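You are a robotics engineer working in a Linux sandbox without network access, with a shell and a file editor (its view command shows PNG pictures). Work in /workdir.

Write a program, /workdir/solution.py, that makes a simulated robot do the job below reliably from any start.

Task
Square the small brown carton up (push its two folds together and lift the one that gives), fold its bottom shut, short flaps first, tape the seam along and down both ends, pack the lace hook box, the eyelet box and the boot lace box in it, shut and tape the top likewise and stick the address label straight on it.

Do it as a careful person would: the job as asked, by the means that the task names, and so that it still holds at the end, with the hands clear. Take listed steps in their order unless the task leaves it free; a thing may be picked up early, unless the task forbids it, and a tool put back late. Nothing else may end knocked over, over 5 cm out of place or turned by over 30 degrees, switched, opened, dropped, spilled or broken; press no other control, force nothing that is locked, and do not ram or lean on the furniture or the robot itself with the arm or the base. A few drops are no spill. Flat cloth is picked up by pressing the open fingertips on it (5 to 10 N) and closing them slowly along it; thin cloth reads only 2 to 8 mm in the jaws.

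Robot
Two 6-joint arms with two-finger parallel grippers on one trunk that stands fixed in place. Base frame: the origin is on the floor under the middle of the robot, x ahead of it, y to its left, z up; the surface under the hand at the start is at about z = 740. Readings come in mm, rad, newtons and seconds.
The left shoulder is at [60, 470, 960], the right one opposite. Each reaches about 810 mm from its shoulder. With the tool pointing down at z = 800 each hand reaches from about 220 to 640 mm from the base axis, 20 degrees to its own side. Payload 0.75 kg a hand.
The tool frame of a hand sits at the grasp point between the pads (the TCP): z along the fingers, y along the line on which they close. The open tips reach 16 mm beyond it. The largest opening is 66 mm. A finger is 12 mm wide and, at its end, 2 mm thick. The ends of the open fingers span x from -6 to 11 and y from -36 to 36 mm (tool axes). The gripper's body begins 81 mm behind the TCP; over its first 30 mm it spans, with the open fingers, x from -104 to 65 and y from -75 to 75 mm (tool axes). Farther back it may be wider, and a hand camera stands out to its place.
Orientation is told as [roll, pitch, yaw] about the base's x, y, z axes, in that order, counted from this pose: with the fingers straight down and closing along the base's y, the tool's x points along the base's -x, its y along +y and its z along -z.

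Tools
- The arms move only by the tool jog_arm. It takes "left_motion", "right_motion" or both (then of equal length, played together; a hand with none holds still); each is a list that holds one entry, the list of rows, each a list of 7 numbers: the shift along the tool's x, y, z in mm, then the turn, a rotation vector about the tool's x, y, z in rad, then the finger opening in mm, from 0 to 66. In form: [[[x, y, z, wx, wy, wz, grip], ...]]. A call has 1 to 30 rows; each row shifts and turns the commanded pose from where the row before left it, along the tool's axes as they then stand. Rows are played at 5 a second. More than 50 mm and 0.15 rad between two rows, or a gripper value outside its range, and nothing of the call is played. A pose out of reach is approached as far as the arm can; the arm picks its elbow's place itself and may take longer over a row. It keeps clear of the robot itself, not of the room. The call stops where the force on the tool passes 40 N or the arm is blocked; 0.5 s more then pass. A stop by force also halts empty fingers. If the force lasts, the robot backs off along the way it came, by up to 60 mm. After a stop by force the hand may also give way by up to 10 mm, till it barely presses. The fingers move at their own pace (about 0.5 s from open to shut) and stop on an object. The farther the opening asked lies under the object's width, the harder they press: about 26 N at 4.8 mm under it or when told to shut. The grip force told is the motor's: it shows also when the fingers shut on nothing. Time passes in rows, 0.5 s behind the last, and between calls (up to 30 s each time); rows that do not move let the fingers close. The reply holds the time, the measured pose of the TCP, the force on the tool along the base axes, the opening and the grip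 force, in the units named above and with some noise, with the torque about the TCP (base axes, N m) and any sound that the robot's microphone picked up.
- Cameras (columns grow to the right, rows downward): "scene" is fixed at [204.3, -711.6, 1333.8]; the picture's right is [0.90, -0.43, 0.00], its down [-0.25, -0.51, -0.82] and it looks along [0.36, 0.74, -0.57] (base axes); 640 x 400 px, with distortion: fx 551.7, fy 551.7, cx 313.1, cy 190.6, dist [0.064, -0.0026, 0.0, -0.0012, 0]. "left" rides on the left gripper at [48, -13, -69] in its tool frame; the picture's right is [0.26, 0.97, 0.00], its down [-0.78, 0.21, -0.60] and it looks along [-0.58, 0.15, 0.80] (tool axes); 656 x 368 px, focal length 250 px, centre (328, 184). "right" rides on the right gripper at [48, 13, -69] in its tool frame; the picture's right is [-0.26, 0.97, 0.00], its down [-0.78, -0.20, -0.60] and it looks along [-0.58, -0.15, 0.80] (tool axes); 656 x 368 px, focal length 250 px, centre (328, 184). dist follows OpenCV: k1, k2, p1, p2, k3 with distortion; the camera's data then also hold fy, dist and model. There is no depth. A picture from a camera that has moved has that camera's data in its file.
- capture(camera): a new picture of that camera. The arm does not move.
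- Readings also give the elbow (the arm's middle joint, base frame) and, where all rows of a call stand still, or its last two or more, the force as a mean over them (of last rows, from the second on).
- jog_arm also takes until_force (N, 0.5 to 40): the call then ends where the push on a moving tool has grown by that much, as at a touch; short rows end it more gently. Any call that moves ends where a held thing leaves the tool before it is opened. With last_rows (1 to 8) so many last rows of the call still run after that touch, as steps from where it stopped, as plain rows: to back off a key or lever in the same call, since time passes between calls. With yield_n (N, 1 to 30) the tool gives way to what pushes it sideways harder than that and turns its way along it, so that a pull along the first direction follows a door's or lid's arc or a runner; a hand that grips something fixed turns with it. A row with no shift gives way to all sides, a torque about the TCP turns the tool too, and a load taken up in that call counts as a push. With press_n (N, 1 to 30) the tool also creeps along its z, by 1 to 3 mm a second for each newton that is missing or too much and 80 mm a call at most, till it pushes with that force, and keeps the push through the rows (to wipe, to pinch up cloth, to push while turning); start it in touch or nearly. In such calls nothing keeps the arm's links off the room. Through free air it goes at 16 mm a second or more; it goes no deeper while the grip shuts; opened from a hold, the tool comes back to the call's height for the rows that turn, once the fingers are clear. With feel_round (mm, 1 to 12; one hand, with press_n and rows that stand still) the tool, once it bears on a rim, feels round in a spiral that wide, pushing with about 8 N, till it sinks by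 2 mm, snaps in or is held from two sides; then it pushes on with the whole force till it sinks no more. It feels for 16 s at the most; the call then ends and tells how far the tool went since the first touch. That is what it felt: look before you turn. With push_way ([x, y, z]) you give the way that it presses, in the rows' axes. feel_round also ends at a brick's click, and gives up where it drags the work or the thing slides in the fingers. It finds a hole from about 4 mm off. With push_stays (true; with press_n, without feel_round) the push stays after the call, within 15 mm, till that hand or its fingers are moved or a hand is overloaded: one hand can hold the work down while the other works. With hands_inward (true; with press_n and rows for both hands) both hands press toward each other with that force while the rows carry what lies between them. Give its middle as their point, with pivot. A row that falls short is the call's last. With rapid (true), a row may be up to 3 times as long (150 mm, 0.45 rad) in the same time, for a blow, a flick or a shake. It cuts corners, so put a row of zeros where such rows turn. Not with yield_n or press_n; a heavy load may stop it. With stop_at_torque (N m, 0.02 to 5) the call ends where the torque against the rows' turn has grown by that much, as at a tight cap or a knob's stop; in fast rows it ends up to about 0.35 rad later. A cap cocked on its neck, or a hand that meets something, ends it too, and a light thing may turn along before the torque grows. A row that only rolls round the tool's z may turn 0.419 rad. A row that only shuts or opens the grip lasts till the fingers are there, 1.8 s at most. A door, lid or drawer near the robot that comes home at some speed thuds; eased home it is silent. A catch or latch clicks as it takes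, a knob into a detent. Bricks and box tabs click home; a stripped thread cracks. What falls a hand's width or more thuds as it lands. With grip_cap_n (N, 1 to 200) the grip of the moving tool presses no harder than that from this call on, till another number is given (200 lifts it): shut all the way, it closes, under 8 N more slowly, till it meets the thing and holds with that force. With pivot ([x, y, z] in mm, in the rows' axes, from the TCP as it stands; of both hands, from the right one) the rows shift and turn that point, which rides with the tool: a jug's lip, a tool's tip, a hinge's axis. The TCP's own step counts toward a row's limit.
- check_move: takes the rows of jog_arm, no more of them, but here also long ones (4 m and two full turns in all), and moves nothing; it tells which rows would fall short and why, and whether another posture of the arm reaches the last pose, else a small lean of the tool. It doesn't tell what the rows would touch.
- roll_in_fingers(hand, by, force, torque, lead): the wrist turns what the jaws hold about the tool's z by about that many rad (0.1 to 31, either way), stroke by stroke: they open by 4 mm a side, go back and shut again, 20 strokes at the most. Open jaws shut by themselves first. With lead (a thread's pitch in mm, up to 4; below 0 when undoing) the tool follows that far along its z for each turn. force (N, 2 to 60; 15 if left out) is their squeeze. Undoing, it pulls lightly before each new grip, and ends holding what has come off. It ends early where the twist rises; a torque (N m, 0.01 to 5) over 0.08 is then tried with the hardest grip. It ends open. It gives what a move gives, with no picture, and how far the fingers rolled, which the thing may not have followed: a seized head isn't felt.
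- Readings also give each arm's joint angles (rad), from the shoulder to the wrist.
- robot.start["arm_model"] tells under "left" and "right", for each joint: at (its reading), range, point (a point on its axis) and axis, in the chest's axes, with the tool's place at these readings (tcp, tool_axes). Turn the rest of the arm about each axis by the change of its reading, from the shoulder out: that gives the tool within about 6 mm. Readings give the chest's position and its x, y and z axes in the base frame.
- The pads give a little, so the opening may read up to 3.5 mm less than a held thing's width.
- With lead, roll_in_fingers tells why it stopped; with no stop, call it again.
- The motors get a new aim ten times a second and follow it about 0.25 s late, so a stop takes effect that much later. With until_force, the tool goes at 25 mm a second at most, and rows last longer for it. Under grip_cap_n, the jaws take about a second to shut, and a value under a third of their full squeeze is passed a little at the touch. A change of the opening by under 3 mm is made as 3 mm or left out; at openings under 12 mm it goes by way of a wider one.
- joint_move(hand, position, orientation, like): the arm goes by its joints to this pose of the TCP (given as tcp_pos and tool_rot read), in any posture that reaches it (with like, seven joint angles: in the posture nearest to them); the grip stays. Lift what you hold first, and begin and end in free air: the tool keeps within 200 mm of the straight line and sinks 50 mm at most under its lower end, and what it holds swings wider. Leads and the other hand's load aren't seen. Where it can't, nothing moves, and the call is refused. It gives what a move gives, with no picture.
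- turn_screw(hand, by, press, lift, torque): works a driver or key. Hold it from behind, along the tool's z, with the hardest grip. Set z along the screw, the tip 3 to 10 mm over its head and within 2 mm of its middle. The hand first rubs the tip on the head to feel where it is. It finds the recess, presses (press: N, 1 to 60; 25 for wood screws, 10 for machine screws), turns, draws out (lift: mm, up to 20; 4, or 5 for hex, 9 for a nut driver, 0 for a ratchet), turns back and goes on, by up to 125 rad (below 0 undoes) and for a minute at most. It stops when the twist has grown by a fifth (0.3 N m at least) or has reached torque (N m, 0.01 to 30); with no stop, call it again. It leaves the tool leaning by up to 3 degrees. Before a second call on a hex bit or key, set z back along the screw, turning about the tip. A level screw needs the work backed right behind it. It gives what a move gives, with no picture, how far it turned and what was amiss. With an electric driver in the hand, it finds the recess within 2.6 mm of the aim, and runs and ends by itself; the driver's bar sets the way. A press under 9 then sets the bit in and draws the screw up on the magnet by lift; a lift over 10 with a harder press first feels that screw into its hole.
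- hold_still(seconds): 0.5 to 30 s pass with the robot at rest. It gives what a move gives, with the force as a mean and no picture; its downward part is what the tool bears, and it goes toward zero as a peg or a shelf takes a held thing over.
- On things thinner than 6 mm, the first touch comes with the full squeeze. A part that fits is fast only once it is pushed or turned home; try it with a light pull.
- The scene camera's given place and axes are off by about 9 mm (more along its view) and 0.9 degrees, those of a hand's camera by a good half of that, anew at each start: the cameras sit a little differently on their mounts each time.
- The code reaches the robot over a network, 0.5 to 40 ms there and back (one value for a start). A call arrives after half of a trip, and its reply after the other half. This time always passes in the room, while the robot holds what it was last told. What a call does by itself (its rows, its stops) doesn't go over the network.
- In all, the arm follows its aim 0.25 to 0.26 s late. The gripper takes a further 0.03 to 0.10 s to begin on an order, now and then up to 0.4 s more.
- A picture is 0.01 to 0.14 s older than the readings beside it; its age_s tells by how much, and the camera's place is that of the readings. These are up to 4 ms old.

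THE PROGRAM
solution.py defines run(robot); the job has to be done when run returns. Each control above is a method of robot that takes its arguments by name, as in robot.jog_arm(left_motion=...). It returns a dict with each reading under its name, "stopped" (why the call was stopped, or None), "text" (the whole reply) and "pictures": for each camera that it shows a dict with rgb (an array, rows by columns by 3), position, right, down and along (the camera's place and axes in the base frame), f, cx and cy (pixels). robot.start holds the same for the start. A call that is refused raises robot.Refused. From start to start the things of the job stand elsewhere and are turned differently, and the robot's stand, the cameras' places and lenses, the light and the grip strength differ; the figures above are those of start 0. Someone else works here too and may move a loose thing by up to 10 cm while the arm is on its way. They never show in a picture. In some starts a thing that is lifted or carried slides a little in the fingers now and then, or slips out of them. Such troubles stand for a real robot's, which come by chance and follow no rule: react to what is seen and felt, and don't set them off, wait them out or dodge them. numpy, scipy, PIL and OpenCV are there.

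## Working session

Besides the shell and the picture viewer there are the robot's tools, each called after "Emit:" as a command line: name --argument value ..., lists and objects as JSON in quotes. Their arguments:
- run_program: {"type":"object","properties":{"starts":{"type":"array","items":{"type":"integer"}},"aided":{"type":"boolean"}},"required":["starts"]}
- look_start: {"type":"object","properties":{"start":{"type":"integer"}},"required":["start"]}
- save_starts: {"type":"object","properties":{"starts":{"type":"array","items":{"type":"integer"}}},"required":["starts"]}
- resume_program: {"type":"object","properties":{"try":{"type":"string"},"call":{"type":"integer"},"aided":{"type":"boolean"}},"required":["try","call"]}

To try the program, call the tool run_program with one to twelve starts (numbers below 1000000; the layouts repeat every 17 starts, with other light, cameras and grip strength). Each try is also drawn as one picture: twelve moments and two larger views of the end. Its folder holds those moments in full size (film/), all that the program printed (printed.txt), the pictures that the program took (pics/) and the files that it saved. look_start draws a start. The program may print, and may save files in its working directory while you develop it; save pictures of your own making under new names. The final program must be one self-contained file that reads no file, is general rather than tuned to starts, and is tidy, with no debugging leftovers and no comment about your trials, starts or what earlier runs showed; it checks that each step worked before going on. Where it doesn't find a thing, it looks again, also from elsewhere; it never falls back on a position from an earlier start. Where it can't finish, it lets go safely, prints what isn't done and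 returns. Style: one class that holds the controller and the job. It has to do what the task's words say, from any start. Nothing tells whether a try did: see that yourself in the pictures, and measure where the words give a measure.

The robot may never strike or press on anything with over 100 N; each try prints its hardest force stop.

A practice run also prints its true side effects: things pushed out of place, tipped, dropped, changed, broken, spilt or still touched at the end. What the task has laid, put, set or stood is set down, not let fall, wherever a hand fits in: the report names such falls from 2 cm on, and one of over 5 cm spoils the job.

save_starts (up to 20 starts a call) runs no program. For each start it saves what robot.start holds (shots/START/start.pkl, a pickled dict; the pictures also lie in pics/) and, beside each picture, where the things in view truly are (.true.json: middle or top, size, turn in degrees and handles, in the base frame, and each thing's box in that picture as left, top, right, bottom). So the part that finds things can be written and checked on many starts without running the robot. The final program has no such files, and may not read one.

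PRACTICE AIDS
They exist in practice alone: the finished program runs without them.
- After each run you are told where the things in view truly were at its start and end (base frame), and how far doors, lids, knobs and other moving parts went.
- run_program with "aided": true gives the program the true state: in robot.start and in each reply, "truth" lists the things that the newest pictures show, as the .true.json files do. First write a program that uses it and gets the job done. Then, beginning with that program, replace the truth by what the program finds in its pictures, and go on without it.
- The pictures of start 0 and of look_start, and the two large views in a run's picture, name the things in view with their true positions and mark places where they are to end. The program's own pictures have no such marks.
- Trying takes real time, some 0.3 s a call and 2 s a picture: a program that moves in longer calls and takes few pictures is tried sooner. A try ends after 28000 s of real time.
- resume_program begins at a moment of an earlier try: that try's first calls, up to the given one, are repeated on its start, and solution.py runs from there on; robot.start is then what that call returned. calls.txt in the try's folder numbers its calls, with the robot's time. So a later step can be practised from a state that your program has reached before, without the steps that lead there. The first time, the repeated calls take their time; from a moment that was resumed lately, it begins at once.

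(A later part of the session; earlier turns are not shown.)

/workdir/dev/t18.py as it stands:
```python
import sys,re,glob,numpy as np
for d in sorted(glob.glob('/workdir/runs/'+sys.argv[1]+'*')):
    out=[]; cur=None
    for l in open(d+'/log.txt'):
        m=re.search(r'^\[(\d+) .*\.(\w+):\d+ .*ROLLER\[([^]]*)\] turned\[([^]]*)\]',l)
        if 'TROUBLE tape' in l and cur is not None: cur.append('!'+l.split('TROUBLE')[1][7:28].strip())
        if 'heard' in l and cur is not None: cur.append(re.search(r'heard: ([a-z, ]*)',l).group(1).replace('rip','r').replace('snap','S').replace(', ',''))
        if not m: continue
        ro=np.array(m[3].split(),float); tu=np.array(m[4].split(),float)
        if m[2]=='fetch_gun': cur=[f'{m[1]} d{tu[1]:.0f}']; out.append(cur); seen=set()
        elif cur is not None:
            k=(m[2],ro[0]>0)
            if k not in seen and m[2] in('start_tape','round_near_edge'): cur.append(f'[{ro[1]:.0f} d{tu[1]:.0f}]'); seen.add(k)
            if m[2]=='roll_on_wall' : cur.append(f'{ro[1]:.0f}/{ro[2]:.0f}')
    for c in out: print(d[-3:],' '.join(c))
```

Emit:
run_program --starts '[223,224,225,226,227,228,229,230,231,232,233,234]' --aided true

```text
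start 223: the program ran to its end; ended at 2774 s after 1364 calls; force stops 0; side effects: none; picture: runs/101_start223/film.png
truly, at the start (base frame, mm): small brown carton middle [422.0, -148.0, 742.0], turned -95.0 degrees; lace hook box middle [377.0, 133.0, 766.0], turned 98.0 degrees; small brown carton inside top [378.0, -144.0, 814.0], turned -95.0 degrees; eyelet box middle [365.0, 219.0, 765.0], turned 98.0 degrees; boot lace box middle [353.0, 302.0, 764.0], turned 98.0 degrees; address label middle [516.0, 83.0, 815.0], turned -82.0 degrees; goods board middle [365.0, 217.0, 744.0], turned 98.0 degrees; small brown carton back bottom flap middle [324.0, -280.0, 751.0], turned to 0.0 degrees (shut 90.0, open 0.0); small brown carton back wall middle [410.0, -288.0, 751.0], turned to 178.0 degrees (shut 90.0, open 0.0); small brown carton front bottom flap middle [336.0, -141.0, 742.0], turned to -0.0 degrees (shut 90.0, open 0.0); small brown carton left bottom flap middle [342.0, -111.0, 748.0], turned to 0.0 degrees (shut 90.0, open 0.0); small brown carton left wall middle [425.0, -118.0, 748.0], turned to 2.0 degrees (shut 90.0, open 0.0); small brown carton right bottom flap middle [325.0, -310.0, 744.0], turned to -0.0 degrees (shut 90.0, open 0.0); small brown carton right wall middle [407.0, -318.0, 744.0], turned to 2.0 degrees (shut 90.0, open 0.0); small brown carton back top flap middle [496.0, -295.0, 751.0], turned to 0.0 degrees (shut 90.0, open 0.0); small brown carton front top flap middle [508.0, -156.0, 742.0], turned to -0.0 degrees (shut 90.0, open 0.0)
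truly, at the end (base frame, mm): small brown carton middle [345.0, -79.0, 792.0], turned 54.0 degrees; eyelet box middle [398.0, -89.0, 762.0], turned -123.0 degrees; boot lace box middle [396.0, -124.0, 796.0], turned -125.0 degrees; address label middle [516.0, 83.0, 815.0], turned -82.0 degrees; edge fence middle [543.0, 502.0, 769.0], turned -180.0 degrees; striker plate middle [543.0, 564.0, 765.0], turned -180.0 degrees; plate board middle [543.0, 568.0, 750.0], turned -90.0 degrees; red tape gun middle [495.0, -546.0, 788.0], turned -33.0 degrees
truly, parts that move: small brown carton back bottom flap turns from 90 (shut) to 0 (open) degrees: 0 at the start, -19 to 90.5 on the way, 90 at the end; small brown carton back wall turns from 90 (shut) to 0 (open) degrees: 178 at the start, 45 to 178 on the way, 92.3 at the end; small brown carton front bottom flap turns from 90 (shut) to 0 (open) degrees: -0 at the start, -0 to 90.4 on the way, 90 at the end; small brown carton left bottom flap turns from 90 (shut) to 0 (open) degrees: 0 at the start, 0 to 151 on the way, 89.7 at the end; small brown carton left wall turns from 90 (shut) to 0 (open) degrees: 2 at the start, 2 to 135 on the way, 87.7 at the end; small brown carton right bottom flap turns from 90 (shut) to 0 (open) degrees: -0 at the start, -0 to 149.3 on the way, 89.7 at the end; small brown carton right wall turns from 90 (shut) to 0 (open) degrees: 2 at the start, 2 to 135 on the way, 87.7 at the end; small brown carton back top flap turns from 90 (shut) to 0 (open) degrees: 0 at the start, -2 to 90.4 on the way, 53.2 at the end
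Trouble in tape1: the tape does not run along the seam and down both ends in one piece.
Trouble in tape1: the move was stopped (stopped in row 10 (right hand): the held thing left the tool; the commanded pose is now the measured one).
Trouble in tape1: the tape gun was not found.
Trouble in turn: there is no free place for the carton.
Trouble in turn: there is no free place for the carton.
Trouble in tape2: the tape gun was not found.
Trouble in tape2: the tape gun was not found.
Trouble in tape2: the tape gun was not found.
Trouble in tape2: the tape gun was not found.
Trouble in tape2: the tape gun was not found.

start 224: the program ran to its end; ended at 1339 s after 714 calls; force stops 0; side effects: none; picture: runs/101_start224/film.png
truly, at the start (base frame, mm): small brown carton middle [440.0, -278.0, 742.0], turned -76.0 degrees; lace hook box middle [321.0, 122.0, 766.0], turned 88.0 degrees; small brown carton inside top [397.0, -289.0, 813.0], turned -76.0 degrees; eyelet box middle [323.0, 209.0, 765.0], turned 88.0 degrees; boot lace box middle [326.0, 293.0, 764.0], turned 88.0 degrees; address label middle [532.0, 33.0, 815.0], turned -90.0 degrees; small brown carton left bottom flap middle [353.0, -269.0, 748.0], turned to 0.0 degrees (shut 90.0, open 0.0); small brown carton left wall middle [433.0, -249.0, 748.0], turned to 2.0 degrees (shut 90.0, open 0.0); small brown carton front bottom flap middle [356.0, -299.0, 742.0], turned to 0.0 degrees (shut 90.0, open 0.0); small brown carton left top flap middle [513.0, -230.0, 748.0], turned to 0.0 degrees (shut 90.0, open 0.0); goods board middle [323.0, 207.0, 744.0], turned 88.0 degrees; small brown carton front top flap middle [524.0, -258.0, 742.0], turned to 0.0 degrees (shut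 90.0, open 0.0); label feeder middle [558.0, 33.0, 777.0], turned -90.0 degrees; small brown carton back bottom flap middle [389.0, -435.0, 751.0], turned to 0.0 degrees (shut 90.0, open 0.0); small brown carton back wall middle [473.0, -414.0, 751.0], turned to 178.0 degrees (shut 90.0, open 0.0); small brown carton right bottom flap middle [400.0, -463.0, 744.0], turned to -0.0 degrees (shut 90.0, open 0.0)
truly, at the end (base frame, mm): small brown carton middle [358.0, -56.0, 792.0], turned 56.0 degrees; boot lace box middle [390.0, -143.0, 797.0], turned -124.0 degrees; address label middle [532.0, 33.0, 815.0], turned -90.0 degrees; edge fence middle [543.0, 502.0, 769.0], turned -180.0 degrees; red tape gun middle [470.0, -610.0, 769.0], turned 10.0 degrees; small brown carton left top flap middle [372.0, -161.0, 868.0], turned to 36.1 degrees (shut 90.0, open 0.0); striker plate middle [543.0, 564.0, 765.0], turned -180.0 degrees; plate board middle [543.0, 568.0, 750.0], turned -90.0 degrees; small brown carton back top flap middle [480.0, -132.0, 879.0], turned to 0.2 degrees (shut 90.0, open 0.0); small brown carton left wall middle [361.0, -178.0, 792.0], turned to 87.3 degrees (shut 90.0, open 0.0)
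truly, parts that move: small brown carton left bottom flap turns from 90 (shut) to 0 (open) degrees: 0 at the start, 0 to 158.1 on the way, 89.8 at the end; small brown carton left wall turns from 90 (shut) to 0 (open) degrees: 2 at the start, 2 to 135 on the way, 87.3 at the end; small brown carton front bottom flap turns from 90 (shut) to 0 (open) degrees: 0 at the start, 0 to 90.5 on the way, 90.2 at the end; small brown carton left top flap turns from 90 (shut) to 0 (open) degrees: 0 at the start, 0 to 74.6 on the way, 36.1 at the end; small brown carton front top flap turns from 90 (shut) to 0 (open) degrees: 0 at the start, -1.6 to 1.9 on the way, 0.2 at the end; small brown carton back bottom flap turns from 90 (shut) to 0 (open) degrees: 0 at the start, -19.8 to 90.9 on the way, 90 at the end; small brown carton back wall turns from 90 (shut) to 0 (open) degrees: 178 at the start, 45 to 178 on the way, 92.7 at the end; small brown carton right bottom flap turns from 90 (shut) to 0 (open) degrees: -0 at the start, -0 to 156.5 on the way, 89.9 at the end
Trouble in crease2: there is no room for the right hand.
Trouble in crease2: there is no room for the right hand.
Trouble in crease2: there is no room for the right hand.
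Trouble in crease2: there is no room for the right hand.
Trouble in crease2: there is no room for the right hand.

start 225: the program ran to its end; ended at 1955 s after 1034 calls; force stops 0; side effects: none; picture: runs/101_start225/film.png
truly, at the start (base frame, mm): small brown carton middle [396.0, -182.0, 742.0], turned -97.0 degrees; lace hook box middle [296.0, 14.0, 766.0], turned 83.0 degrees; small brown carton inside top [352.0, -177.0, 813.0], turned -97.0 degrees; eyelet box middle [308.0, 100.0, 765.0], turned 83.0 degrees; boot lace box middle [318.0, 183.0, 764.0], turned 83.0 degrees; address label middle [464.0, 111.0, 815.0], turned -105.0 degrees; goods board middle [307.0, 98.0, 744.0], turned 83.0 degrees; small brown carton left wall middle [399.0, -152.0, 748.0], turned to 2.0 degrees (shut 90.0, open 0.0); small brown carton front top flap middle [482.0, -192.0, 742.0], turned to 0.0 degrees (shut 90.0, open 0.0); small brown carton left top flap middle [481.0, -162.0, 748.0], turned to 0.0 degrees (shut 90.0, open 0.0); small brown carton back wall middle [379.0, -321.0, 751.0], turned to 178.0 degrees (shut 90.0, open 0.0); small brown carton back top flap middle [465.0, -331.0, 751.0], turned to 0.0 degrees (shut 90.0, open 0.0); label feeder middle [489.0, 104.0, 777.0], turned -105.0 degrees; small brown carton right wall middle [376.0, -351.0, 744.0], turned to 2.0 degrees (shut 90.0, open 0.0); small brown carton right top flap middle [458.0, -361.0, 744.0], turned to -0.0 degrees (shut 90.0, open 0.0); small brown carton left bottom flap middle [318.0, -142.0, 748.0], turned to 0.0 degrees (shut 90.0, open 0.0)
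truly, at the end (base frame, mm): small brown carton middle [300.0, -142.0, 792.0], turned 51.0 degrees; address label middle [355.0, -173.0, 845.0], turned 141.0 degrees; small brown carton left top flap middle [314.0, -236.0, 838.0], turned to 92.6 degrees (shut 90.0, open 0.0); red tape gun middle [467.0, -528.0, 769.0], turned 21.0 degrees; small brown carton back top flap middle [387.0, -206.0, 843.0], turned to 90.3 degrees (shut 90.0, open 0.0); edge fence middle [493.0, 552.0, 769.0], turned -180.0 degrees; small brown carton left wall middle [293.0, -264.0, 792.0], turned to 88.0 degrees (shut 90.0, open 0.0); striker plate middle [493.0, 614.0, 765.0], turned -180.0 degrees; small brown carton back wall middle [414.0, -229.0, 792.0], turned to 92.0 degrees (shut 90.0, open 0.0); small brown carton front top flap middle [328.0, -164.0, 843.0], turned to 90.4 degrees (shut 90.0, open 0.0); plate board middle [493.0, 618.0, 750.0], turned -90.0 degrees
truly, parts that move: small brown carton left wall turns from 90 (shut) to 0 (open) degrees: 2 at the start, 2 to 135 on the way, 88 at the end; small brown carton front top flap turns from 90 (shut) to 0 (open) degrees: 0 at the start, -1.4 to 90.5 on the way, 90.4 at the end; small brown carton left top flap turns from 90 (shut) to 0 (open) degrees: 0 at the start, 0 to 152.7 on the way, 92.6 at the end; small brown carton back wall turns from 90 (shut) to 0 (open) degrees: 178 at the start, 45 to 178 on the way, 92 at the end; small brown carton back top flap turns from 90 (shut) to 0 (open) degrees: 0 at the start, -1.7 to 90.6 on the way, 90.3 at the end; small brown carton right wall turns from 90 (shut) to 0 (open) degrees: 2 at the start, 2 to 135 on the way, 88 at the end; small brown carton right top flap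 turns from 90 (shut) to 0 (open) degrees: -0 at the start, -0 to 149.1 on the way, 90.6 at the end; small brown carton left bottom flap turns from 90 (shut) to 0 (open) degrees: 0 at the start, 0 to 152.9 on the way, 89.9 at the end
Trouble in tape1: the tape does not run along the seam and down both ends in one piece.
Trouble in pack0: the move was stopped (stopped in row 5 (right hand): the held thing left the tool; the commanded pose is now the measured one).
Trouble in tape2: the move was stopped (stopped in row 9 (right hand): the held thing left the tool; the commanded pose is now the measured one).
Trouble in tape2: the move was stopped (stopped in row 9 (right hand): the held thing left the tool; the commanded pose is now the measured one).

start 226: the program ran to its end; ended at 2036 s after 980 calls; force stops 0; side effects: none; picture: runs/101_start226/film.png
truly, at the start (base frame, mm): small brown carton middle [405.0, -157.0, 742.0], turned -93.0 degrees; lace hook box middle [316.0, 203.0, 766.0], turned -86.0 degrees; small brown carton inside top [361.0, -155.0, 813.0], turned -93.0 degrees; eyelet box middle [321.0, 116.0, 765.0], turned -86.0 degrees; boot lace box middle [327.0, 33.0, 764.0], turned -86.0 degrees; address label middle [461.0, 171.0, 815.0], turned -101.0 degrees; small brown carton left wall middle [407.0, -127.0, 748.0], turned to 2.0 degrees (shut 90.0, open 0.0); small brown carton left bottom flap middle [325.0, -123.0, 748.0], turned to 0.0 degrees (shut 90.0, open 0.0); small brown carton front bottom flap middle [319.0, -152.0, 742.0], turned to 0.0 degrees (shut 90.0, open 0.0); small brown carton back wall middle [398.0, -297.0, 751.0], turned to 178.0 degrees (shut 90.0, open 0.0); small brown carton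 back bottom flap middle [312.0, -292.0, 751.0], turned to 0.0 degrees (shut 90.0, open 0.0); small brown carton left top flap middle [489.0, -131.0, 748.0], turned to 0.0 degrees (shut 90.0, open 0.0); small brown carton front top flap middle [492.0, -162.0, 742.0], turned to 0.0 degrees (shut 90.0, open 0.0); small brown carton right wall middle [396.0, -327.0, 744.0], turned to 2.0 degrees (shut 90.0, open 0.0); small brown carton right bottom flap middle [314.0, -322.0, 744.0], turned to -0.0 degrees (shut 90.0, open 0.0); small brown carton back top flap middle [484.0, -301.0, 751.0], turned to 0.0 degrees (shut 90.0, open 0.0)
truly, at the end (base frame, mm): small brown carton middle [319.0, -155.0, 792.0], turned 49.0 degrees; address label middle [371.0, -195.0, 845.0], turned 139.0 degrees; edge fence middle [493.0, 552.0, 769.0], turned -180.0 degrees; striker plate middle [493.0, 614.0, 765.0], turned -180.0 degrees; plate board middle [493.0, 618.0, 750.0], turned -90.0 degrees; small brown carton left wall middle [308.0, -277.0, 792.0], turned to 87.2 degrees (shut 90.0, open 0.0); small brown carton left top flap middle [330.0, -249.0, 838.0], turned to 92.3 degrees (shut 90.0, open 0.0)
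truly, parts that move: small brown carton left wall turns from 90 (shut) to 0 (open) degrees: 2 at the start, 2 to 135 on the way, 87.2 at the end; small brown carton left bottom flap turns from 90 (shut) to 0 (open) degrees: 0 at the start, 0 to 152.1 on the way, 89.8 at the end; small brown carton front bottom flap turns from 90 (shut) to 0 (open) degrees: 0 at the start, 0 to 90.4 on the way, 90 at the end; small brown carton back wall turns from 90 (shut) to 0 (open) degrees: 178 at the start, 45 to 178 on the way, 92.8 at the end; small brown carton back bottom flap turns from 90 (shut) to 0 (open) degrees: 0 at the start, -19.1 to 90.5 on the way, 90 at the end; small brown carton left top flap turns from 90 (shut) to 0 (open) degrees: 0 at the start, 0 to 152.4 on the way, 92.3 at the end; small brown carton front top flap turns from 90 (shut) to 0 (open) degrees: 0 at the start, -2.5 to 90.4 on the way, 90.4 at the end; small brown carton right wall turns from 90 (shut) to 0 (open) degrees: 2 at the start, 2 to 135 on the way, 87.2 at the end
Trouble in tape1: the tape does not run along the seam and down both ends in one piece.
Trouble in turn: there is no free place for the carton.
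Trouble in tape2: the tape does not run along the seam and down both ends in one piece.

start 227: the program ran to its end; ended at 2009 s after 999 calls; force stops 1, the hardest at 47 N; side effects: tape gun is still touched; picture: runs/101_start227/film.png
truly, at the start (base frame, mm): lace hook box middle [378.0, 367.0, 766.0], turned -85.0 degrees; small brown carton inside top [320.0, -212.0, 813.0], turned -65.0 degrees; eyelet box middle [386.0, 280.0, 765.0], turned -85.0 degrees; boot lace box middle [393.0, 197.0, 764.0], turned -85.0 degrees; address label middle [534.0, 169.0, 815.0], turned -88.0 degrees; goods board middle [386.0, 282.0, 744.0], turned -85.0 degrees; label feeder middle [560.0, 170.0, 777.0], turned -88.0 degrees; small brown carton left wall middle [348.0, -166.0, 748.0], turned to 2.0 degrees (shut 90.0, open 0.0); small brown carton left bottom flap middle [273.0, -200.0, 748.0], turned to 0.0 degrees (shut 90.0, open 0.0); small brown carton front bottom flap middle [282.0, -229.0, 742.0], turned to 0.0 degrees (shut 90.0, open 0.0); small brown carton left top flap middle [423.0, -131.0, 748.0], turned to 0.0 degrees (shut 90.0, open 0.0); small brown carton front top flap middle [439.0, -157.0, 742.0], turned to 0.0 degrees (shut 90.0, open 0.0); small brown carton back wall middle [420.0, -320.0, 751.0], turned to 178.0 degrees (shut 90.0, open 0.0); small brown carton back bottom flap middle [341.0, -356.0, 751.0], turned to 0.0 degrees (shut 90.0, open 0.0); small brown carton back top flap middle [498.0, -284.0, 751.0], turned to 0.0 degrees (shut 90.0, open 0.0); polishing cloth middle [721.0, 238.0, 761.0], its own corners [[674.0, 195.0, 745.0], [721.0, 148.0, 745.0], [779.0, 283.0, 745.0], [659.0, 252.0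, 752.0]], 22% lying open
truly, at the end (base frame, mm): small brown carton middle [305.0, -138.0, 792.0], turned 51.0 degrees; address label middle [534.0, 169.0, 815.0], turned -88.0 degrees; red tape gun middle [238.0, -271.0, 869.0], turned 47.0 degrees; small brown carton back top flap middle [392.0, -201.0, 845.0], turned to 87.5 degrees (shut 90.0, open 0.0); small brown carton front top flap middle [332.0, -160.0, 843.0], turned to 89.4 degrees (shut 90.0, open 0.0); striker plate middle [543.0, 664.0, 765.0], turned -180.0 degrees; small brown carton right top flap middle [406.0, -131.0, 839.0], turned to 89.6 degrees (shut 90.0, open 0.0); edge fence middle [543.0, 602.0, 769.0], turned -180.0 degrees
truly, parts that move: small brown carton left wall turns from 90 (shut) to 0 (open) degrees: 2 at the start, 2 to 135 on the way, 87.2 at the end; small brown carton left bottom flap turns from 90 (shut) to 0 (open) degrees: 0 at the start, 0 to 148.5 on the way, 89.8 at the end; small brown carton front bottom flap turns from 90 (shut) to 0 (open) degrees: 0 at the start, 0 to 90.4 on the way, 90 at the end; small brown carton left top flap turns from 90 (shut) to 0 (open) degrees: 0 at the start, 0 to 152.2 on the way, 91.8 at the end; small brown carton front top flap turns from 90 (shut) to 0 (open) degrees: 0 at the start, -0.1 to 90.4 on the way, 89.4 at the end; small brown carton back wall turns from 90 (shut) to 0 (open) degrees: 178 at the start, 45 to 178 on the way, 92.8 at the end; small brown carton back bottom flap turns from 90 (shut) to 0 (open) degrees: 0 at the start, -19.4 to 90.5 on the way, 90 at the end; small brown carton back top flap turns from 90 (shut) to 0 (open) degrees: 0 at the start, -2 to 90.4 on the way, 87.5 at the end
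Trouble in pack2: the move was stopped (stopped in row 1 (left hand): the force on the tool passed its limit at 47 N (the readings are from after the stop); the commanded pose is now the measured one).
Trouble in tape2: the move was stopped (stopped in row 6 (right hand): the held thing left the tool; the commanded pose is now the measured one).
Trouble in tape2: the tape gun was not found.
Trouble in tape2: the tape gun was not found.
Trouble in tape2: the tape gun was not found.
Trouble in tape2: the tape gun was not found.

start 228: the program ran to its end; ended at 2438 s after 1205 calls; force stops 0; side effects: none; picture: runs/101_start228/film.png
truly, at the start (base frame, mm): small brown carton middle [440.0, -61.0, 742.0], turned -93.0 degrees; lace hook box middle [322.0, 318.0, 766.0], turned -87.0 degrees; small brown carton inside top [395.0, -58.0, 813.0], turned -93.0 degrees; eyelet box middle [327.0, 231.0, 765.0], turned -87.0 degrees; boot lace box middle [331.0, 147.0, 764.0], turned -87.0 degrees; address label middle [522.0, 281.0, 815.0], turned -90.0 degrees; label feeder middle [548.0, 282.0, 777.0], turned -90.0 degrees; small brown carton left bottom flap middle [359.0, -26.0, 748.0], turned to 0.0 degrees (shut 90.0, open 0.0); goods board middle [327.0, 233.0, 744.0], turned -87.0 degrees; small brown carton front bottom flap middle [353.0, -56.0, 742.0], turned to 0.0 degrees (shut 90.0, open 0.0); small brown carton back bottom flap middle [346.0, -196.0, 751.0], turned to 0.0 degrees (shut 90.0, open 0.0); small brown carton left wall middle [441.0, -31.0, 748.0], turned to 2.0 degrees (shut 90.0, open 0.0); small brown carton back wall middle [432.0, -200.0, 751.0], turned to 178.0 degrees (shut 90.0, open 0.0); small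 brown carton right bottom flap middle [348.0, -226.0, 744.0], turned to -0.0 degrees (shut 90.0, open 0.0); small brown carton right wall middle [430.0, -231.0, 744.0], turned to 2.0 degrees (shut 90.0, open 0.0); small brown carton left top flap middle [524.0, -35.0, 748.0], turned to 0.0 degrees (shut 90.0, open 0.0)
truly, at the end (base frame, mm): small brown carton middle [308.0, -139.0, 792.0], turned 49.0 degrees; address label middle [522.0, 281.0, 815.0], turned -90.0 degrees; orange t-shirt middle [456.0, -798.0, 784.0], its own corners (two of the hem, then the upper outer ends) [[550.0, -789.0, 744.0], [446.0, -817.0, 742.0], [537.0, -669.0, 752.0], [525.0, -857.0, 741.0]], the middle of its top edge [346.0, -765.0, 744.0], 12% lying open; label feeder middle [548.0, 282.0, 777.0], turned -90.0 degrees; edge fence middle [543.0, 652.0, 769.0], turned -180.0 degrees; goods board middle [327.0, 233.0, 744.0], turned -87.0 degrees
truly, parts that move: small brown carton left bottom flap turns from 90 (shut) to 0 (open) degrees: 0 at the start, 0 to 152.8 on the way, 89.8 at the end; small brown carton front bottom flap turns from 90 (shut) to 0 (open) degrees: 0 at the start, 0 to 90.4 on the way, 90 at the end; small brown carton back bottom flap turns from 90 (shut) to 0 (open) degrees: 0 at the start, -16.4 to 90.5 on the way, 90 at the end; small brown carton left wall turns from 90 (shut) to 0 (open) degrees: 2 at the start, 2 to 135 on the way, 87.6 at the end; small brown carton back wall turns from 90 (shut) to 0 (open) degrees: 178 at the start, 45 to 178 on the way, 92.4 at the end; small brown carton right bottom flap turns from 90 (shut) to 0 (open) degrees: -0 at the start, -0 to 152.9 on the way, 89.7 at the end; small brown carton right wall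 turns from 90 (shut) to 0 (open) degrees: 2 at the start, 2 to 135 on the way, 87.6 at the end; small brown carton left top flap turns from 90 (shut) to 0 (open) degrees: 0 at the start, 0 to 142.6 on the way, 90.5 at the end
Trouble in tape1: the roller did not get past the edge.
Trouble in turn: there is no free place for the carton.
Trouble in pack0: the move was stopped (stopped in row 5 (left hand): the held thing left the tool; the commanded pose is now the measured one).
Trouble in tape2: the move was stopped (stopped in row 12 (right hand): the held thing left the tool; the commanded pose is now the measured one).
Trouble in tape2: the tape gun was not found.
Trouble in tape2: the tape gun was not found.
Trouble in tape2: the tape gun was not found.
Trouble in tape2: the tape gun was not found.

start 229: the program ran to its end; ended at 1712 s after 836 calls; force stops 0; side effects: none; picture: runs/101_start229/film.png
truly, at the start (base frame, mm): small brown carton middle [395.0, -104.0, 742.0], turned -88.0 degrees; lace hook box middle [332.0, 330.0, 766.0], turned -94.0 degrees; small brown carton inside top [350.0, -105.0, 813.0], turned -88.0 degrees; eyelet box middle [327.0, 243.0, 765.0], turned -94.0 degrees; boot lace box middle [322.0, 160.0, 764.0], turned -94.0 degrees; address label middle [477.0, 167.0, 815.0], turned -108.0 degrees; goods board middle [327.0, 245.0, 744.0], turned -94.0 degrees; label feeder middle [502.0, 159.0, 777.0], turned -108.0 degrees; small brown carton left bottom flap middle [311.0, -77.0, 748.0], turned to 0.0 degrees (shut 90.0, open 0.0); small brown carton front bottom flap middle [308.0, -107.0, 742.0], turned to 0.0 degrees (shut 90.0, open 0.0); small brown carton left wall middle [394.0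, -74.0, 748.0], turned to 2.0 degrees (shut 90.0, open 0.0); small brown carton back bottom flap middle [313.0, -247.0, 751.0], turned to 0.0 degrees (shut 90.0, open 0.0); small brown carton left top flap middle [476.0, -71.0, 748.0], turned to 0.0 degrees (shut 90.0, open 0.0); small brown carton front top flap middle [481.0, -101.0, 742.0], turned to 0.0 degrees (shut 90.0, open 0.0); small brown carton back wall middle [399.0, -244.0, 751.0], turned to 178.0 degrees (shut 90.0, open 0.0); small brown carton right bottom flap middle [318.0, -277.0, 744.0], turned to -0.0 degrees (shut 90.0, open 0.0)
truly, at the end (base frame, mm): small brown carton middle [322.0, -137.0, 792.0], turned 47.0 degrees; address label middle [373.0, -181.0, 845.0], turned 137.0 degrees; edge fence middle [543.0, 602.0, 769.0], turned -180.0 degrees; orange t-shirt middle [457.0, -850.0, 782.0], its own corners (two of the hem, then the upper outer ends) [[551.0, -839.0, 744.0], [446.0, -867.0, 742.0], [534.0, -716.0, 752.0], [525.0, -907.0, 741.0]], the middle of its top edge [345.0, -816.0, 744.0], 12% lying open; goods board middle [327.0, 245.0, 744.0], turned -94.0 degrees
truly, parts that move: small brown carton left bottom flap turns from 90 (shut) to 0 (open) degrees: 0 at the start, 0 to 152.2 on the way, 89.7 at the end; small brown carton front bottom flap turns from 90 (shut) to 0 (open) degrees: 0 at the start, 0 to 90.4 on the way, 90 at the end; small brown carton left wall turns from 90 (shut) to 0 (open) degrees: 2 at the start, 2 to 135 on the way, 87.8 at the end; small brown carton back bottom flap turns from 90 (shut) to 0 (open) degrees: 0 at the start, -19.4 to 90.5 on the way, 90 at the end; small brown carton left top flap turns from 90 (shut) to 0 (open) degrees: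 0 at the start, 0 to 142.6 on the way, 90 at the end; small brown carton front top flap turns from 90 (shut) to 0 (open) degrees: 0 at the start, 0 to 90.4 on the way, 90.3 at the end; small brown carton back wall turns from 90 (shut) to 0 (open) degrees: 178 at the start, 45 to 178 on the way, 92.2 at the end; small brown carton right bottom flap turns from 90 (shut) to 0 (open) degrees: -0 at the start, -0 to 152.7 on the way, 89.7 at the end
Trouble in pack0: the move was stopped (stopped in row 5 (right hand): the held thing left the tool; the commanded pose is now the measured one).

start 230: the program ran to its end; ended at 1608 s after 830 calls; force stops 0; side effects: none; picture: runs/101_start230/film.png
truly, at the start (base frame, mm): small brown carton middle [448.0, -231.0, 742.0], turned -125.0 degrees; lace hook box middle [329.0, 137.0, 766.0], turned 91.0 degrees; small brown carton inside top [411.0, -205.0, 813.0], turned -125.0 degrees; eyelet box middle [327.0, 224.0, 765.0], turned 91.0 degrees; boot lace box middle [324.0, 308.0, 764.0], turned 91.0 degrees; address label middle [521.0, 169.0, 815.0], turned -110.0 degrees; small brown carton left bottom flap middle [397.0, -159.0, 748.0], turned to 0.0 degrees (shut 90.0, open 0.0); small brown carton front bottom flap middle [377.0, -181.0, 742.0], turned to 0.0 degrees (shut 90.0, open 0.0); small brown carton back bottom flap middle [297.0, -296.0, 751.0], turned to 0.0 degrees (shut 90.0, open 0.0); goods board middle [327.0, 222.0, 744.0], turned 91.0 degrees; label feeder middle [545.0, 160.0, 777.0], turned -110.0 degrees; small brown carton right bottom flap middle [283.0, -323.0, 744.0], turned to -0.0 degrees (shut 90.0, open 0.0); small brown carton left wall middle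 [465.0, -206.0, 748.0], turned to 2.0 degrees (shut 90.0, open 0.0); small brown carton back wall middle [368.0, -346.0, 751.0], turned to 178.0 degrees (shut 90.0, open 0.0); small brown carton right wall middle [350.0, -370.0, 744.0], turned to 2.0 degrees (shut 90.0, open 0.0); small brown carton left top flap middle [533.0, -253.0, 748.0], turned to 0.0 degrees (shut 90.0, open 0.0)
truly, at the end (base frame, mm): small brown carton middle [319.0, -145.0, 792.0], turned 49.0 degrees; address label middle [365.0, -186.0, 845.0], turned 139.0 degrees; red tape gun middle [511.0, -562.0, 769.0], turned -29.0 degrees; edge fence middle [543.0, 552.0, 769.0], turned -180.0 degrees; striker plate middle [543.0, 614.0, 765.0], turned -180.0 degrees; plate board middle [543.0, 618.0, 750.0], turned -90.0 degrees
truly, parts that move: small brown carton left bottom flap turns from 90 (shut) to 0 (open) degrees: 0 at the start, 0 to 153.9 on the way, 89.9 at the end; small brown carton front bottom flap turns from 90 (shut) to 0 (open) degrees: 0 at the start, 0 to 90.4 on the way, 90 at the end; small brown carton back bottom flap turns from 90 (shut) to 0 (open) degrees: 0 at the start, -8.8 to 90.5 on the way, 90 at the end; small brown carton right bottom flap turns from 90 (shut) to 0 (open) degrees: -0 at the start, -0 to 153.2 on the way, 89.7 at the end; small brown carton left wall turns from 90 (shut) to 0 (open) degrees: 2 at the start, 2 to 135 on the way, 87.2 at the end; small brown carton back wall turns from 90 (shut) to 0 (open) degrees: 178 at the start, 45 to 178 on the way, 92.8 at the end; small brown carton right wall turns from 90 (shut) to 0 (open) degrees: 2 at the start, 2 to 135 on the way, 87.2 at the end; small brown carton left top flap turns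 from 90 (shut) to 0 (open) degrees: 0 at the start, 0 to 153.4 on the way, 92.9 at the end

start 231: the program ran to its end; ended at 1701 s after 814 calls; force stops 0; side effects: none; picture: runs/101_start231/film.png
truly, at the start (base frame, mm): small brown carton middle [380.0, -165.0, 742.0], turned -114.0 degrees; lace hook box middle [329.0, 197.0, 766.0], turned -91.0 degrees; small brown carton inside top [340.0, -146.0, 813.0], turned -114.0 degrees; eyelet box middle [328.0, 110.0, 765.0], turned -91.0 degrees; boot lace box middle [327.0, 26.0, 764.0], turned -91.0 degrees; address label middle [464.0, 196.0, 815.0], turned -79.0 degrees; small brown carton left bottom flap middle [317.0, -104.0, 748.0], turned to 0.0 degrees (shut 90.0, open 0.0); small brown carton front bottom flap middle [301.0, -130.0, 742.0], turned to 0.0 degrees (shut 90.0, open 0.0); goods board middle [328.0, 112.0, 744.0], turned -91.0 degrees; small brown carton left wall middle [393.0, -137.0, 748.0], turned to 2.0 degrees (shut 90.0, open 0.0); small brown carton back bottom flap middle [245.0, -257.0, 751.0], turned to 0.0 degrees (shut 90.0, open 0.0); small brown carton right bottom flap middle [236.0, -287.0, 744.0], turned to -0.0 degrees (shut 90.0, open 0.0); small brown carton back wall middle [324.0, -292.0, 751.0], turned to 178.0 degrees (shut 90.0, open 0.0); label feeder middle [490.0, 201.0, 777.0], turned -79.0 degrees; small brown carton left top flap middle [468.0, -170.0, 748.0], turned to 0.0 degrees (shut 90.0, open 0.0); small brown carton front top flap middle [459.0, -200.0, 742.0], turned to 0.0 degrees (shut 90.0, open 0.0)
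truly, at the end (base frame, mm): small brown carton middle [306.0, -150.0, 792.0], turned 46.0 degrees; address label middle [358.0, -195.0, 845.0], turned 136.0 degrees; orange t-shirt middle [406.0, -848.0, 784.0], its own corners (two of the hem, then the upper outer ends) [[500.0, -839.0, 744.0], [396.0, -867.0, 742.0], [487.0, -719.0, 752.0], [475.0, -907.0, 741.0]], the middle of its top edge [296.0, -815.0, 744.0], 12% lying open; edge fence middle [493.0, 602.0, 769.0], turned -180.0 degrees; striker plate middle [493.0, 664.0, 765.0], turned -180.0 degrees; plate board middle [493.0, 668.0, 750.0], turned -90.0 degrees; label feeder middle [490.0, 201.0, 777.0], turned -79.0 degrees
truly, parts that move: small brown carton left bottom flap turns from 90 (shut) to 0 (open) degrees: 0 at the start, 0 to 154 on the way, 89.7 at the end; small brown carton front bottom flap turns from 90 (shut) to 0 (open) degrees: 0 at the start, 0 to 90.4 on the way, 90 at the end; small brown carton left wall turns from 90 (shut) to 0 (open) degrees: 2 at the start, 2 to 135 on the way, 87.6 at the end; small brown carton back bottom flap turns from 90 (shut) to 0 (open) degrees: 0 at the start, -18.8 to 90.5 on the way, 90 at the end; small brown carton right bottom flap turns from 90 (shut) to 0 (open) degrees: -0 at the start, -0 to 154.6 on the way, 89.7 at the end; small brown carton back wall turns from 90 (shut) to 0 (open) degrees: 178 at the start, 45 to 178 on the way, 92.4 at the end; small brown carton left top flap turns from 90 (shut) to 0 (open) degrees: 0 at the start, 0 to 142.8 on the way, 90 at the end; small brown carton front top flap turns from 90 (shut) to 0 (open) degrees: 0 at the start, 0 to 90.4 on the way, 90.4 at the end
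Trouble in tape2: the move was stopped (stopped in row 16 (right hand): the held thing left the tool; the commanded pose is now the measured one).
Trouble in tape2: there is no room for the right hand.
Trouble in tape2: there is no room for the right hand.

start 232: the program ran to its end; ended at 1742 s after 872 calls; force stops 0; side effects: none; picture: runs/101_start232/film.png
truly, at the start (base frame, mm): small brown carton middle [418.0, -100.0, 742.0], turned -90.0 degrees; lace hook box middle [369.0, 117.0, 766.0], turned 87.0 degrees; small brown carton inside top [373.0, -100.0, 813.0], turned -90.0 degrees; eyelet box middle [374.0, 204.0, 765.0], turned 86.0 degrees; boot lace box middle [379.0, 288.0, 764.0], turned 86.0 degrees; address label middle [522.0, 220.0, 815.0], turned -90.0 degrees; small brown carton left bottom flap middle [336.0, -70.0, 748.0], turned to 0.0 degrees (shut 90.0, open 0.0); small brown carton front bottom flap middle [332.0, -100.0, 742.0], turned to 0.0 degrees (shut 90.0, open 0.0); goods board middle [374.0, 202.0, 744.0], turned 87.0 degrees; small brown carton back bottom flap middle [332.0, -240.0, 751.0], turned to 0.0 degrees (shut 90.0, open 0.0); small brown carton left wall middle [418.0, -70.0, 748.0], turned to 2.0 degrees (shut 90.0, open 0.0); small brown carton right bottom flap middle [336.0, -270.0, 744.0], turned to -0.0 degrees (shut 90.0, open 0.0); small brown carton back wall middle [418.0, -240.0, 751.0], turned to 178.0 degrees (shut 90.0, open 0.0); label feeder middle [548.0, 220.0, 777.0], turned -90.0 degrees; small brown carton right wall middle [418.0, -270.0, 744.0], turned to 2.0 degrees (shut 90.0, open 0.0); small brown carton left top flap middle [500.0, -70.0, 748.0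], turned to 0.0 degrees (shut 90.0, open 0.0)
truly, at the end (base frame, mm): small brown carton middle [317.0, -146.0, 792.0], turned 49.0 degrees; address label middle [365.0, -189.0, 845.0], turned 139.0 degrees; orange t-shirt middle [456.0, -798.0, 784.0], its own corners (two of the hem, then the upper outer ends) [[550.0, -789.0, 744.0], [446.0, -817.0, 742.0], [537.0, -669.0, 752.0], [525.0, -857.0, 741.0]], the middle of its top edge [346.0, -765.0, 744.0], 12% lying open
truly, parts that move: small brown carton left bottom flap turns from 90 (shut) to 0 (open) degrees: 0 at the start, 0 to 155.8 on the way, 89.7 at the end; small brown carton front bottom flap turns from 90 (shut) to 0 (open) degrees: 0 at the start, 0 to 90.5 on the way, 90 at the end; small brown carton back bottom flap turns from 90 (shut) to 0 (open) degrees: 0 at the start, -18.3 to 90.7 on the way, 90 at the end; small brown carton left wall turns from 90 (shut) to 0 (open) degrees: 2 at the start, 2 to 135 on the way, 87.9 at the end; small brown carton right bottom flap turns from 90 (shut) to 0 (open) degrees: -0 at the start, -0 to 153.9 on the way, 89.7 at the end; small brown carton back wall turns from 90 (shut) to 0 (open) degrees: 178 at the start, 45 to 178 on the way, 92.1 at the end; small brown carton right wall turns from 90 (shut) to 0 (open) degrees: 2 at the start, 2 to 135 on the way, 87.9 at the end; small brown carton left top flap turns from 90 (shut) to 0 (open) degrees: 0 at the start, 0 to 142.7 on the way, 90.2 at the end

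start 233: the program ran to its end; ended at 1824 s after 913 calls; force stops 0; side effects: none; picture: runs/101_start233/film.png
truly, at the start (base frame, mm): small brown carton middle [468.0, -200.0, 742.0], turned -90.0 degrees; lace hook box middle [393.0, 220.0, 766.0], turned -90.0 degrees; small brown carton inside top [423.0, -200.0, 813.0], turned -90.0 degrees; eyelet box middle [393.0, 133.0, 765.0], turned -90.0 degrees; boot lace box middle [393.0, 49.0, 764.0], turned -90.0 degrees; address label middle [572.0, 120.0, 815.0], turned -90.0 degrees; small brown carton left bottom flap middle [386.0, -170.0, 748.0], turned to 0.0 degrees (shut 90.0, open 0.0); small brown carton front bottom flap middle [382.0, -200.0, 742.0], turned to 0.0 degrees (shut 90.0, open 0.0); small brown carton left wall middle [468.0, -170.0, 748.0], turned to 2.0 degrees (shut 90.0, open 0.0); small brown carton back bottom flap middle [382.0, -340.0, 751.0], turned to 0.0 degrees (shut 90.0, open 0.0); goods board middle [393.0, 135.0, 744.0], turned -90.0 degrees; small brown carton back wall middle [468.0, -340.0, 751.0], turned to 178.0 degrees (shut 90.0, open 0.0); small brown carton left top flap middle [550.0, -170.0, 748.0], turned to 0.0 degrees (shut 90.0, open 0.0); small brown carton front top flap middle [554.0, -200.0, 742.0], turned to 0.0 degrees (shut 90.0, open 0.0); small brown carton back top flap middle [554.0, -340.0, 751.0], turned to 0.0 degrees (shut 90.0, open 0.0); label feeder middle [598.0, 120.0, 777.0], turned -90.0 degrees
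truly, at the end (base frame, mm): small brown carton middle [304.0, -155.0, 792.0], turned 49.0 degrees; address label middle [357.0, -198.0, 845.0], turned 146.0 degrees; small brown carton back top flap middle [388.0, -222.0, 843.0], turned to 90.3 degrees (shut 90.0, open 0.0); red tape gun middle [515.0, -549.0, 769.0], turned -4.0 degrees; small brown carton front top flap middle [330.0, -178.0, 843.0], turned to 90.4 degrees (shut 90.0, open 0.0); small brown carton right top flap middle [404.0, -151.0, 838.0], turned to 91.9 degrees (shut 90.0, open 0.0)
truly, parts that move: small brown carton left bottom flap turns from 90 (shut) to 0 (open) degrees: 0 at the start, 0 to 154.1 on the way, 89.9 at the end; small brown carton front bottom flap turns from 90 (shut) to 0 (open) degrees: 0 at the start, 0 to 90.5 on the way, 90 at the end; small brown carton left wall turns from 90 (shut) to 0 (open) degrees: 2 at the start, 2 to 135 on the way, 87.7 at the end; small brown carton back bottom flap turns from 90 (shut) to 0 (open) degrees: 0 at the start, -7.9 to 90.6 on the way, 90 at the end; small brown carton back wall turns from 90 (shut) to 0 (open) degrees: 178 at the start, 45 to 178 on the way, 92.3 at the end; small brown carton left top flap turns from 90 (shut) to 0 (open) degrees: 0 at the start, -1.3 to 142.9 on the way, 90.1 at the end; small brown carton front top flap turns from 90 (shut) to 0 (open) degrees: 0 at the start, -2.1 to 90.4 on the way, 90.4 at the end; small brown carton back top flap turns from 90 (shut) to 0 (open) degrees: 0 at the start, -2.2 to 90.5 on the way, 90.3 at the end
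Trouble in tape2: the tape does not run along the seam and down both ends in one piece.

start 234: the program ran to its end; ended at 1818 s after 950 calls; force stops 1, the hardest at 41 N; side effects: none; picture: runs/101_start234/film.png
truly, at the start (base frame, mm): small brown carton middle [395.0, -118.0, 742.0], turned -76.0 degrees; lace hook box middle [342.0, 251.0, 766.0], turned -89.0 degrees; small brown carton inside top [352.0, -129.0, 813.0], turned -76.0 degrees; eyelet box middle [344.0, 164.0, 765.0], turned -89.0 degrees; boot lace box middle [345.0, 80.0, 764.0], turned -89.0 degrees; address label middle [472.0, 234.0, 815.0], turned -94.0 degrees; goods board middle [344.0, 166.0, 744.0], turned -89.0 degrees; label feeder middle [498.0, 232.0, 777.0], turned -94.0 degrees; small brown carton left bottom flap middle [307.0, -109.0, 748.0], turned to 0.0 degrees (shut 90.0, open 0.0); small brown carton front bottom flap middle [311.0, -139.0, 742.0], turned to 0.0 degrees (shut 90.0, open 0.0); small brown carton left wall middle [387.0, -89.0, 748.0], turned to 2.0 degrees (shut 90.0, open 0.0); small brown carton back bottom flap middle [345.0, -275.0, 751.0], turned to 0.0 degrees (shut 90.0, open 0.0); small brown carton back wall middle [429.0, -254.0, 751.0], turned to 178.0 degrees (shut 90.0, open 0.0); small brown carton left top flap middle [467.0, -69.0, 748.0], turned to 0.0 degrees (shut 90.0, open 0.0); small brown carton front top flap middle [479.0, -97.0, 742.0], turned to 0.0 degrees (shut 90.0, open 0.0); small brown carton back top flap middle [513.0, -233.0, 751.0], turned to 0.0 degrees (shut 90.0, open 0.0)
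truly, at the end (base frame, mm): small brown carton middle [311.0, -159.0, 792.0], turned 51.0 degrees; address label middle [363.0, -199.0, 845.0], turned 142.0 degrees; small brown carton left top flap middle [325.0, -254.0, 837.0], turned to 94.1 degrees (shut 90.0, open 0.0); small brown carton back top flap middle [397.0, -225.0, 843.0], turned to 90.4 degrees (shut 90.0, open 0.0); red tape gun middle [483.0, -488.0, 769.0], turned -1.0 degrees; small brown carton left wall middle [304.0, -282.0, 792.0], turned to 88.8 degrees (shut 90.0, open 0.0); small brown carton front top flap middle [339.0, -181.0, 843.0], turned to 90.6 degrees (shut 90.0, open 0.0); small brown carton right top flap middle [410.0, -152.0, 838.0], turned to 92.4 degrees (shut 90.0, open 0.0); label feeder middle [498.0, 232.0, 777.0], turned -94.0 degrees
truly, parts that move: small brown carton left bottom flap turns from 90 (shut) to 0 (open) degrees: 0 at the start, 0 to 161.5 on the way, 89.9 at the end; small brown carton front bottom flap turns from 90 (shut) to 0 (open) degrees: 0 at the start, 0 to 90.6 on the way, 90 at the end; small brown carton left wall turns from 90 (shut) to 0 (open) degrees: 2 at the start, 2 to 135 on the way, 88.8 at the end; small brown carton back bottom flap turns from 90 (shut) to 0 (open) degrees: 0 at the start, -11.9 to 90.8 on the way, 90.2 at the end; small brown carton back wall turns from 90 (shut) to 0 (open) degrees: 178 at the start, 45 to 178 on the way, 91.2 at the end; small brown carton left top flap turns from 90 (shut) to 0 (open) degrees: 0 at the start, 0 to 158.2 on the way, 94.1 at the end; small brown carton front top flap turns from 90 (shut) to 0 (open) degrees: 0 at the start, -0.7 to 90.6 on the way, 90.6 at the end; small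 brown carton back top flap turns from 90 (shut) to 0 (open) degrees: 0 at the start, -2 to 90.9 on the way, 90.4 at the end
Trouble in pack0: the move was stopped (stopped in row 1 (right hand): the force on the tool passed its limit at 41 N (the readings are from after the stop); the commanded pose is now the measured one).
```

```bash
cd /workdir; python3 dev/t18.py 101 | awk 'NF>3' | cut -c1-260; grep -h "TROUBLE.*left the tool" runs/101_*/log.txt | sed 's/the move was stopped//; s/the held thing.*one)//' | cut -c1-150
```

```text
223 285 d4 [21 d5] 24/-50 23/-47 18/-46 r 12/-45 r 9/-16 r rr r Sr rr [0 d4] 4/-26 r 6/-28 r 9/-51 S !the tape does not run
223 400 d3 [-6 d2] r -2/-40 r r -6/-11 r rrr r r rr [16 d1] 18/-33 18/-34 18/-34 18/-34 18/-30 20/-24 23/-41 38/-42 36/-26 36/-41 12/-41 r 9/-23 r 6/-47 S !the move was stopped !the tape gun was not !the tape gun was not !the tape gun was not !the tape gun was
224 311 d-1 [-4 d-1] r -6/-52 r -6/-18 r rr r rr r [-7 d-2] r -6/-12 r -11/-42 S
225 293 d4 [30 d6] 27/-46 27/-43 26/-43 20/-41 16/-36 r 11/-38 r 15/-15 r rrr r r Sr [7 d5] r 11/-29 r 12/-52 S !the tape does not run
225 408 d1 [-9 d1] r -11/-46 r rr -13/-13 r rrr r rr r [8 d-2] 11/-27 r 12/-28 r 9/-54 S
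225 818 d1 [6 d1] r 5/-41 r 12/-8 r rr rr r rr [4 d0] r 8/-28 rSr 6/-58 S !the move was stopped
225 905 d-2 !the move was stopped
226 257 d-2 [-8 d-2] r -8/-45 r r -10/-14 r rr rr r r [-11 d-3] -13/-34 -13/-34 -13/-32 -15/-33 -16/-34 -18/-33 -16/-47 -4/-48 Sr -3/-33 r 2/-63 S !the tape does not run
226 368 d-0 [16 d1] 16/-58 15/-53 15/-56 15/-53 r 4/-47 r 2/-25 r rr rr rr r [16 d1] 21/-31 22/-30 23/-30 21/-29 22/-26 19/-22 21/-42 35/-42 34/-22 35/-41 8/-42 r 4/-20 r 0/-46 S
226 737 d0 [-2 d0] r -3/-44 r -2/-11 r r Sr rr r [0 d-2] 3/-12 1/-11 r 4/-11 r -3/-42 S !the tape does not run
226 849 d1 [12 d0] r 8/-44 r 12/-9 r rrr r rr r [0 d-2] 2/-16 0/-19 r 0/-16 r -3/-48 S
227 269 d1 [2 d1] r -3/-47 r r -4/-16 r rrr r rr r [-10 d-2] -4/-24 r -2/-24 r -4/-51 S
227 703 d16 [49 d6] 35/-38 30/-35 28/-35 28/-33 27/-28 29/-25 29/-39 40/-40 32/-26 35/-39 8/-35 r 6/-27 r 15/-4 r rrr r rr S !the move was stopped !the tape gun was not !the tape gun was not !the tape gun was not !the tape gun was not
228 285 d2 [7 d2] 13/-50 13/-44 12/-45 r 11/-45 6/-28 8/-26 r 8/-20 r r rr r r [23 d4] !the roller did not ge S
228 409 d2 [6 d2] 9/-43 8/-40 8/-40 r 6/-40 -2/-21 -1/-19 r -1/-14 r rr r rr rr [13 d0] 10/-19 r 10/-20 r 8/-48 S
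228 895 d-0 [3 d0] r -0/-42 r -8/-6 r r Sr r r [7 d-2] 3/-13 2/-11 2/-10 r 3/-10 r -2/-42 S !the move was stopped !the tape gun was not !the tape gun was not !the tape gun was not !the tape gun was not
229 267 d2 [9 d2] r 12/-40 r 2/-7 r rr rr r rr [10 d2] r 13/-31 16/-54 18/-53 19/-48 28/-65 43/-66 40/-49 44/-66 21/-66 r 15/-48 S
229 705 d1 [-8 d1] r -4/-46 rr -2/-13 r r r r rr [4 d-3] 7/-26 r 7/-26 rSr 6/-56 S
230 320 d-1 [-7 d-0] r -5/-46 rr -11/-14 r rrr r rr r [4 d-3] 8/-21 10/-22 r 9/-20 r 9/-51 S
230 698 d0 [13 d1] r 11/-40 r 13/-3 r rrr r rr r [1 d-2] 1/-21 0/-22 r 3/-22 r 2/-53 SrSrSrSr
231 268 d-2 [10 d2] 11/-54 r 10/-51 r 1/-21 r rr r rr rr [10 d1] 15/-32 r 16/-33 r 15/-59 S
231 619 d-2 [-10 d-1] r -8/-45 r -6/-12 r r r r rr [6 d-3] 10/-23 r 10/-25 rSr 6/-54 S !the move was stopped !there is no room for !there is no room for
232 321 d1 [1 d1] 3/-47 3/-45 1/-44 2/-44 2/-40 r -15/-37 r -8/-17 r r r rr r r [12 d-2] r 13/-20 13/-23 r 13/-23 r 6/-51 S
232 730 d5 [25 d3] 27/-43 27/-40 28/-41 24/-40 20/-34 20/-34 24/-47 38/-47 38/-37 38/-51 14/-48 r 12/-41 r r 8/-19 r r r rr r r [2 d3] 3/-32 3/-32 r 5/-32 rSr -1/-59 S
233 358 d2 [12 d2] r 14/-46 r 1/-15 r rrr r rr r [13 d2] r 12/-23 r 12/-50 S
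233 753 d1 [7 d1] r 7/-46 r 7/-11 r rr rr r rr [0 d-1] r 1/-33 rSr -1/-60 S !the tape does not run
234 397 d0 [-1 d0] r -2/-40 r -3/-8 r rr r rr r [-8 d-1] -3/-14 -4/-14 r -4/-15 r -9/-44 S
234 821 d1 [5 d2] 5/-48 r 6/-44 r -2/-16 r rr rr r rr [-7 d-1] -6/-21 -5/-24 r -6/-22 r r -7/-52 S
[453 947s] TROUBLE tape1  (stopped in row 10 (right hand):  @shut_and_tape>return_gun
[545 1104s] TROUBLE pack0  (stopped in row 5 (right hand):  @pack>pick>nudge>move
[855 1650s] TROUBLE tape2  (stopped in row 9 (right hand):  @shut_and_tape>return_gun
[907 1745s] TROUBLE tape2  (stopped in row 9 (right hand):  @shut_and_tape>return_gun
[734 1514s] TROUBLE tape2  (stopped in row 6 (right hand):  @shut_and_tape>finish_tape>roll_on_top>press_on>roll_to
[580 1292s] TROUBLE pack0  (stopped in row 5 (left hand):  @pack>pass_on>pick>nudge>move
[939 1937s] TROUBLE tape2  (stopped in row 12 (right hand):  @shut_and_tape>return_gun
[416 930s] TROUBLE pack0  (stopped in row 5 (right hand):  @pack>pick>nudge>move
[660 1391s] TROUBLE tape2  (stopped in row 16 (right hand):  @shut_and_tape>return_gun>travel
```

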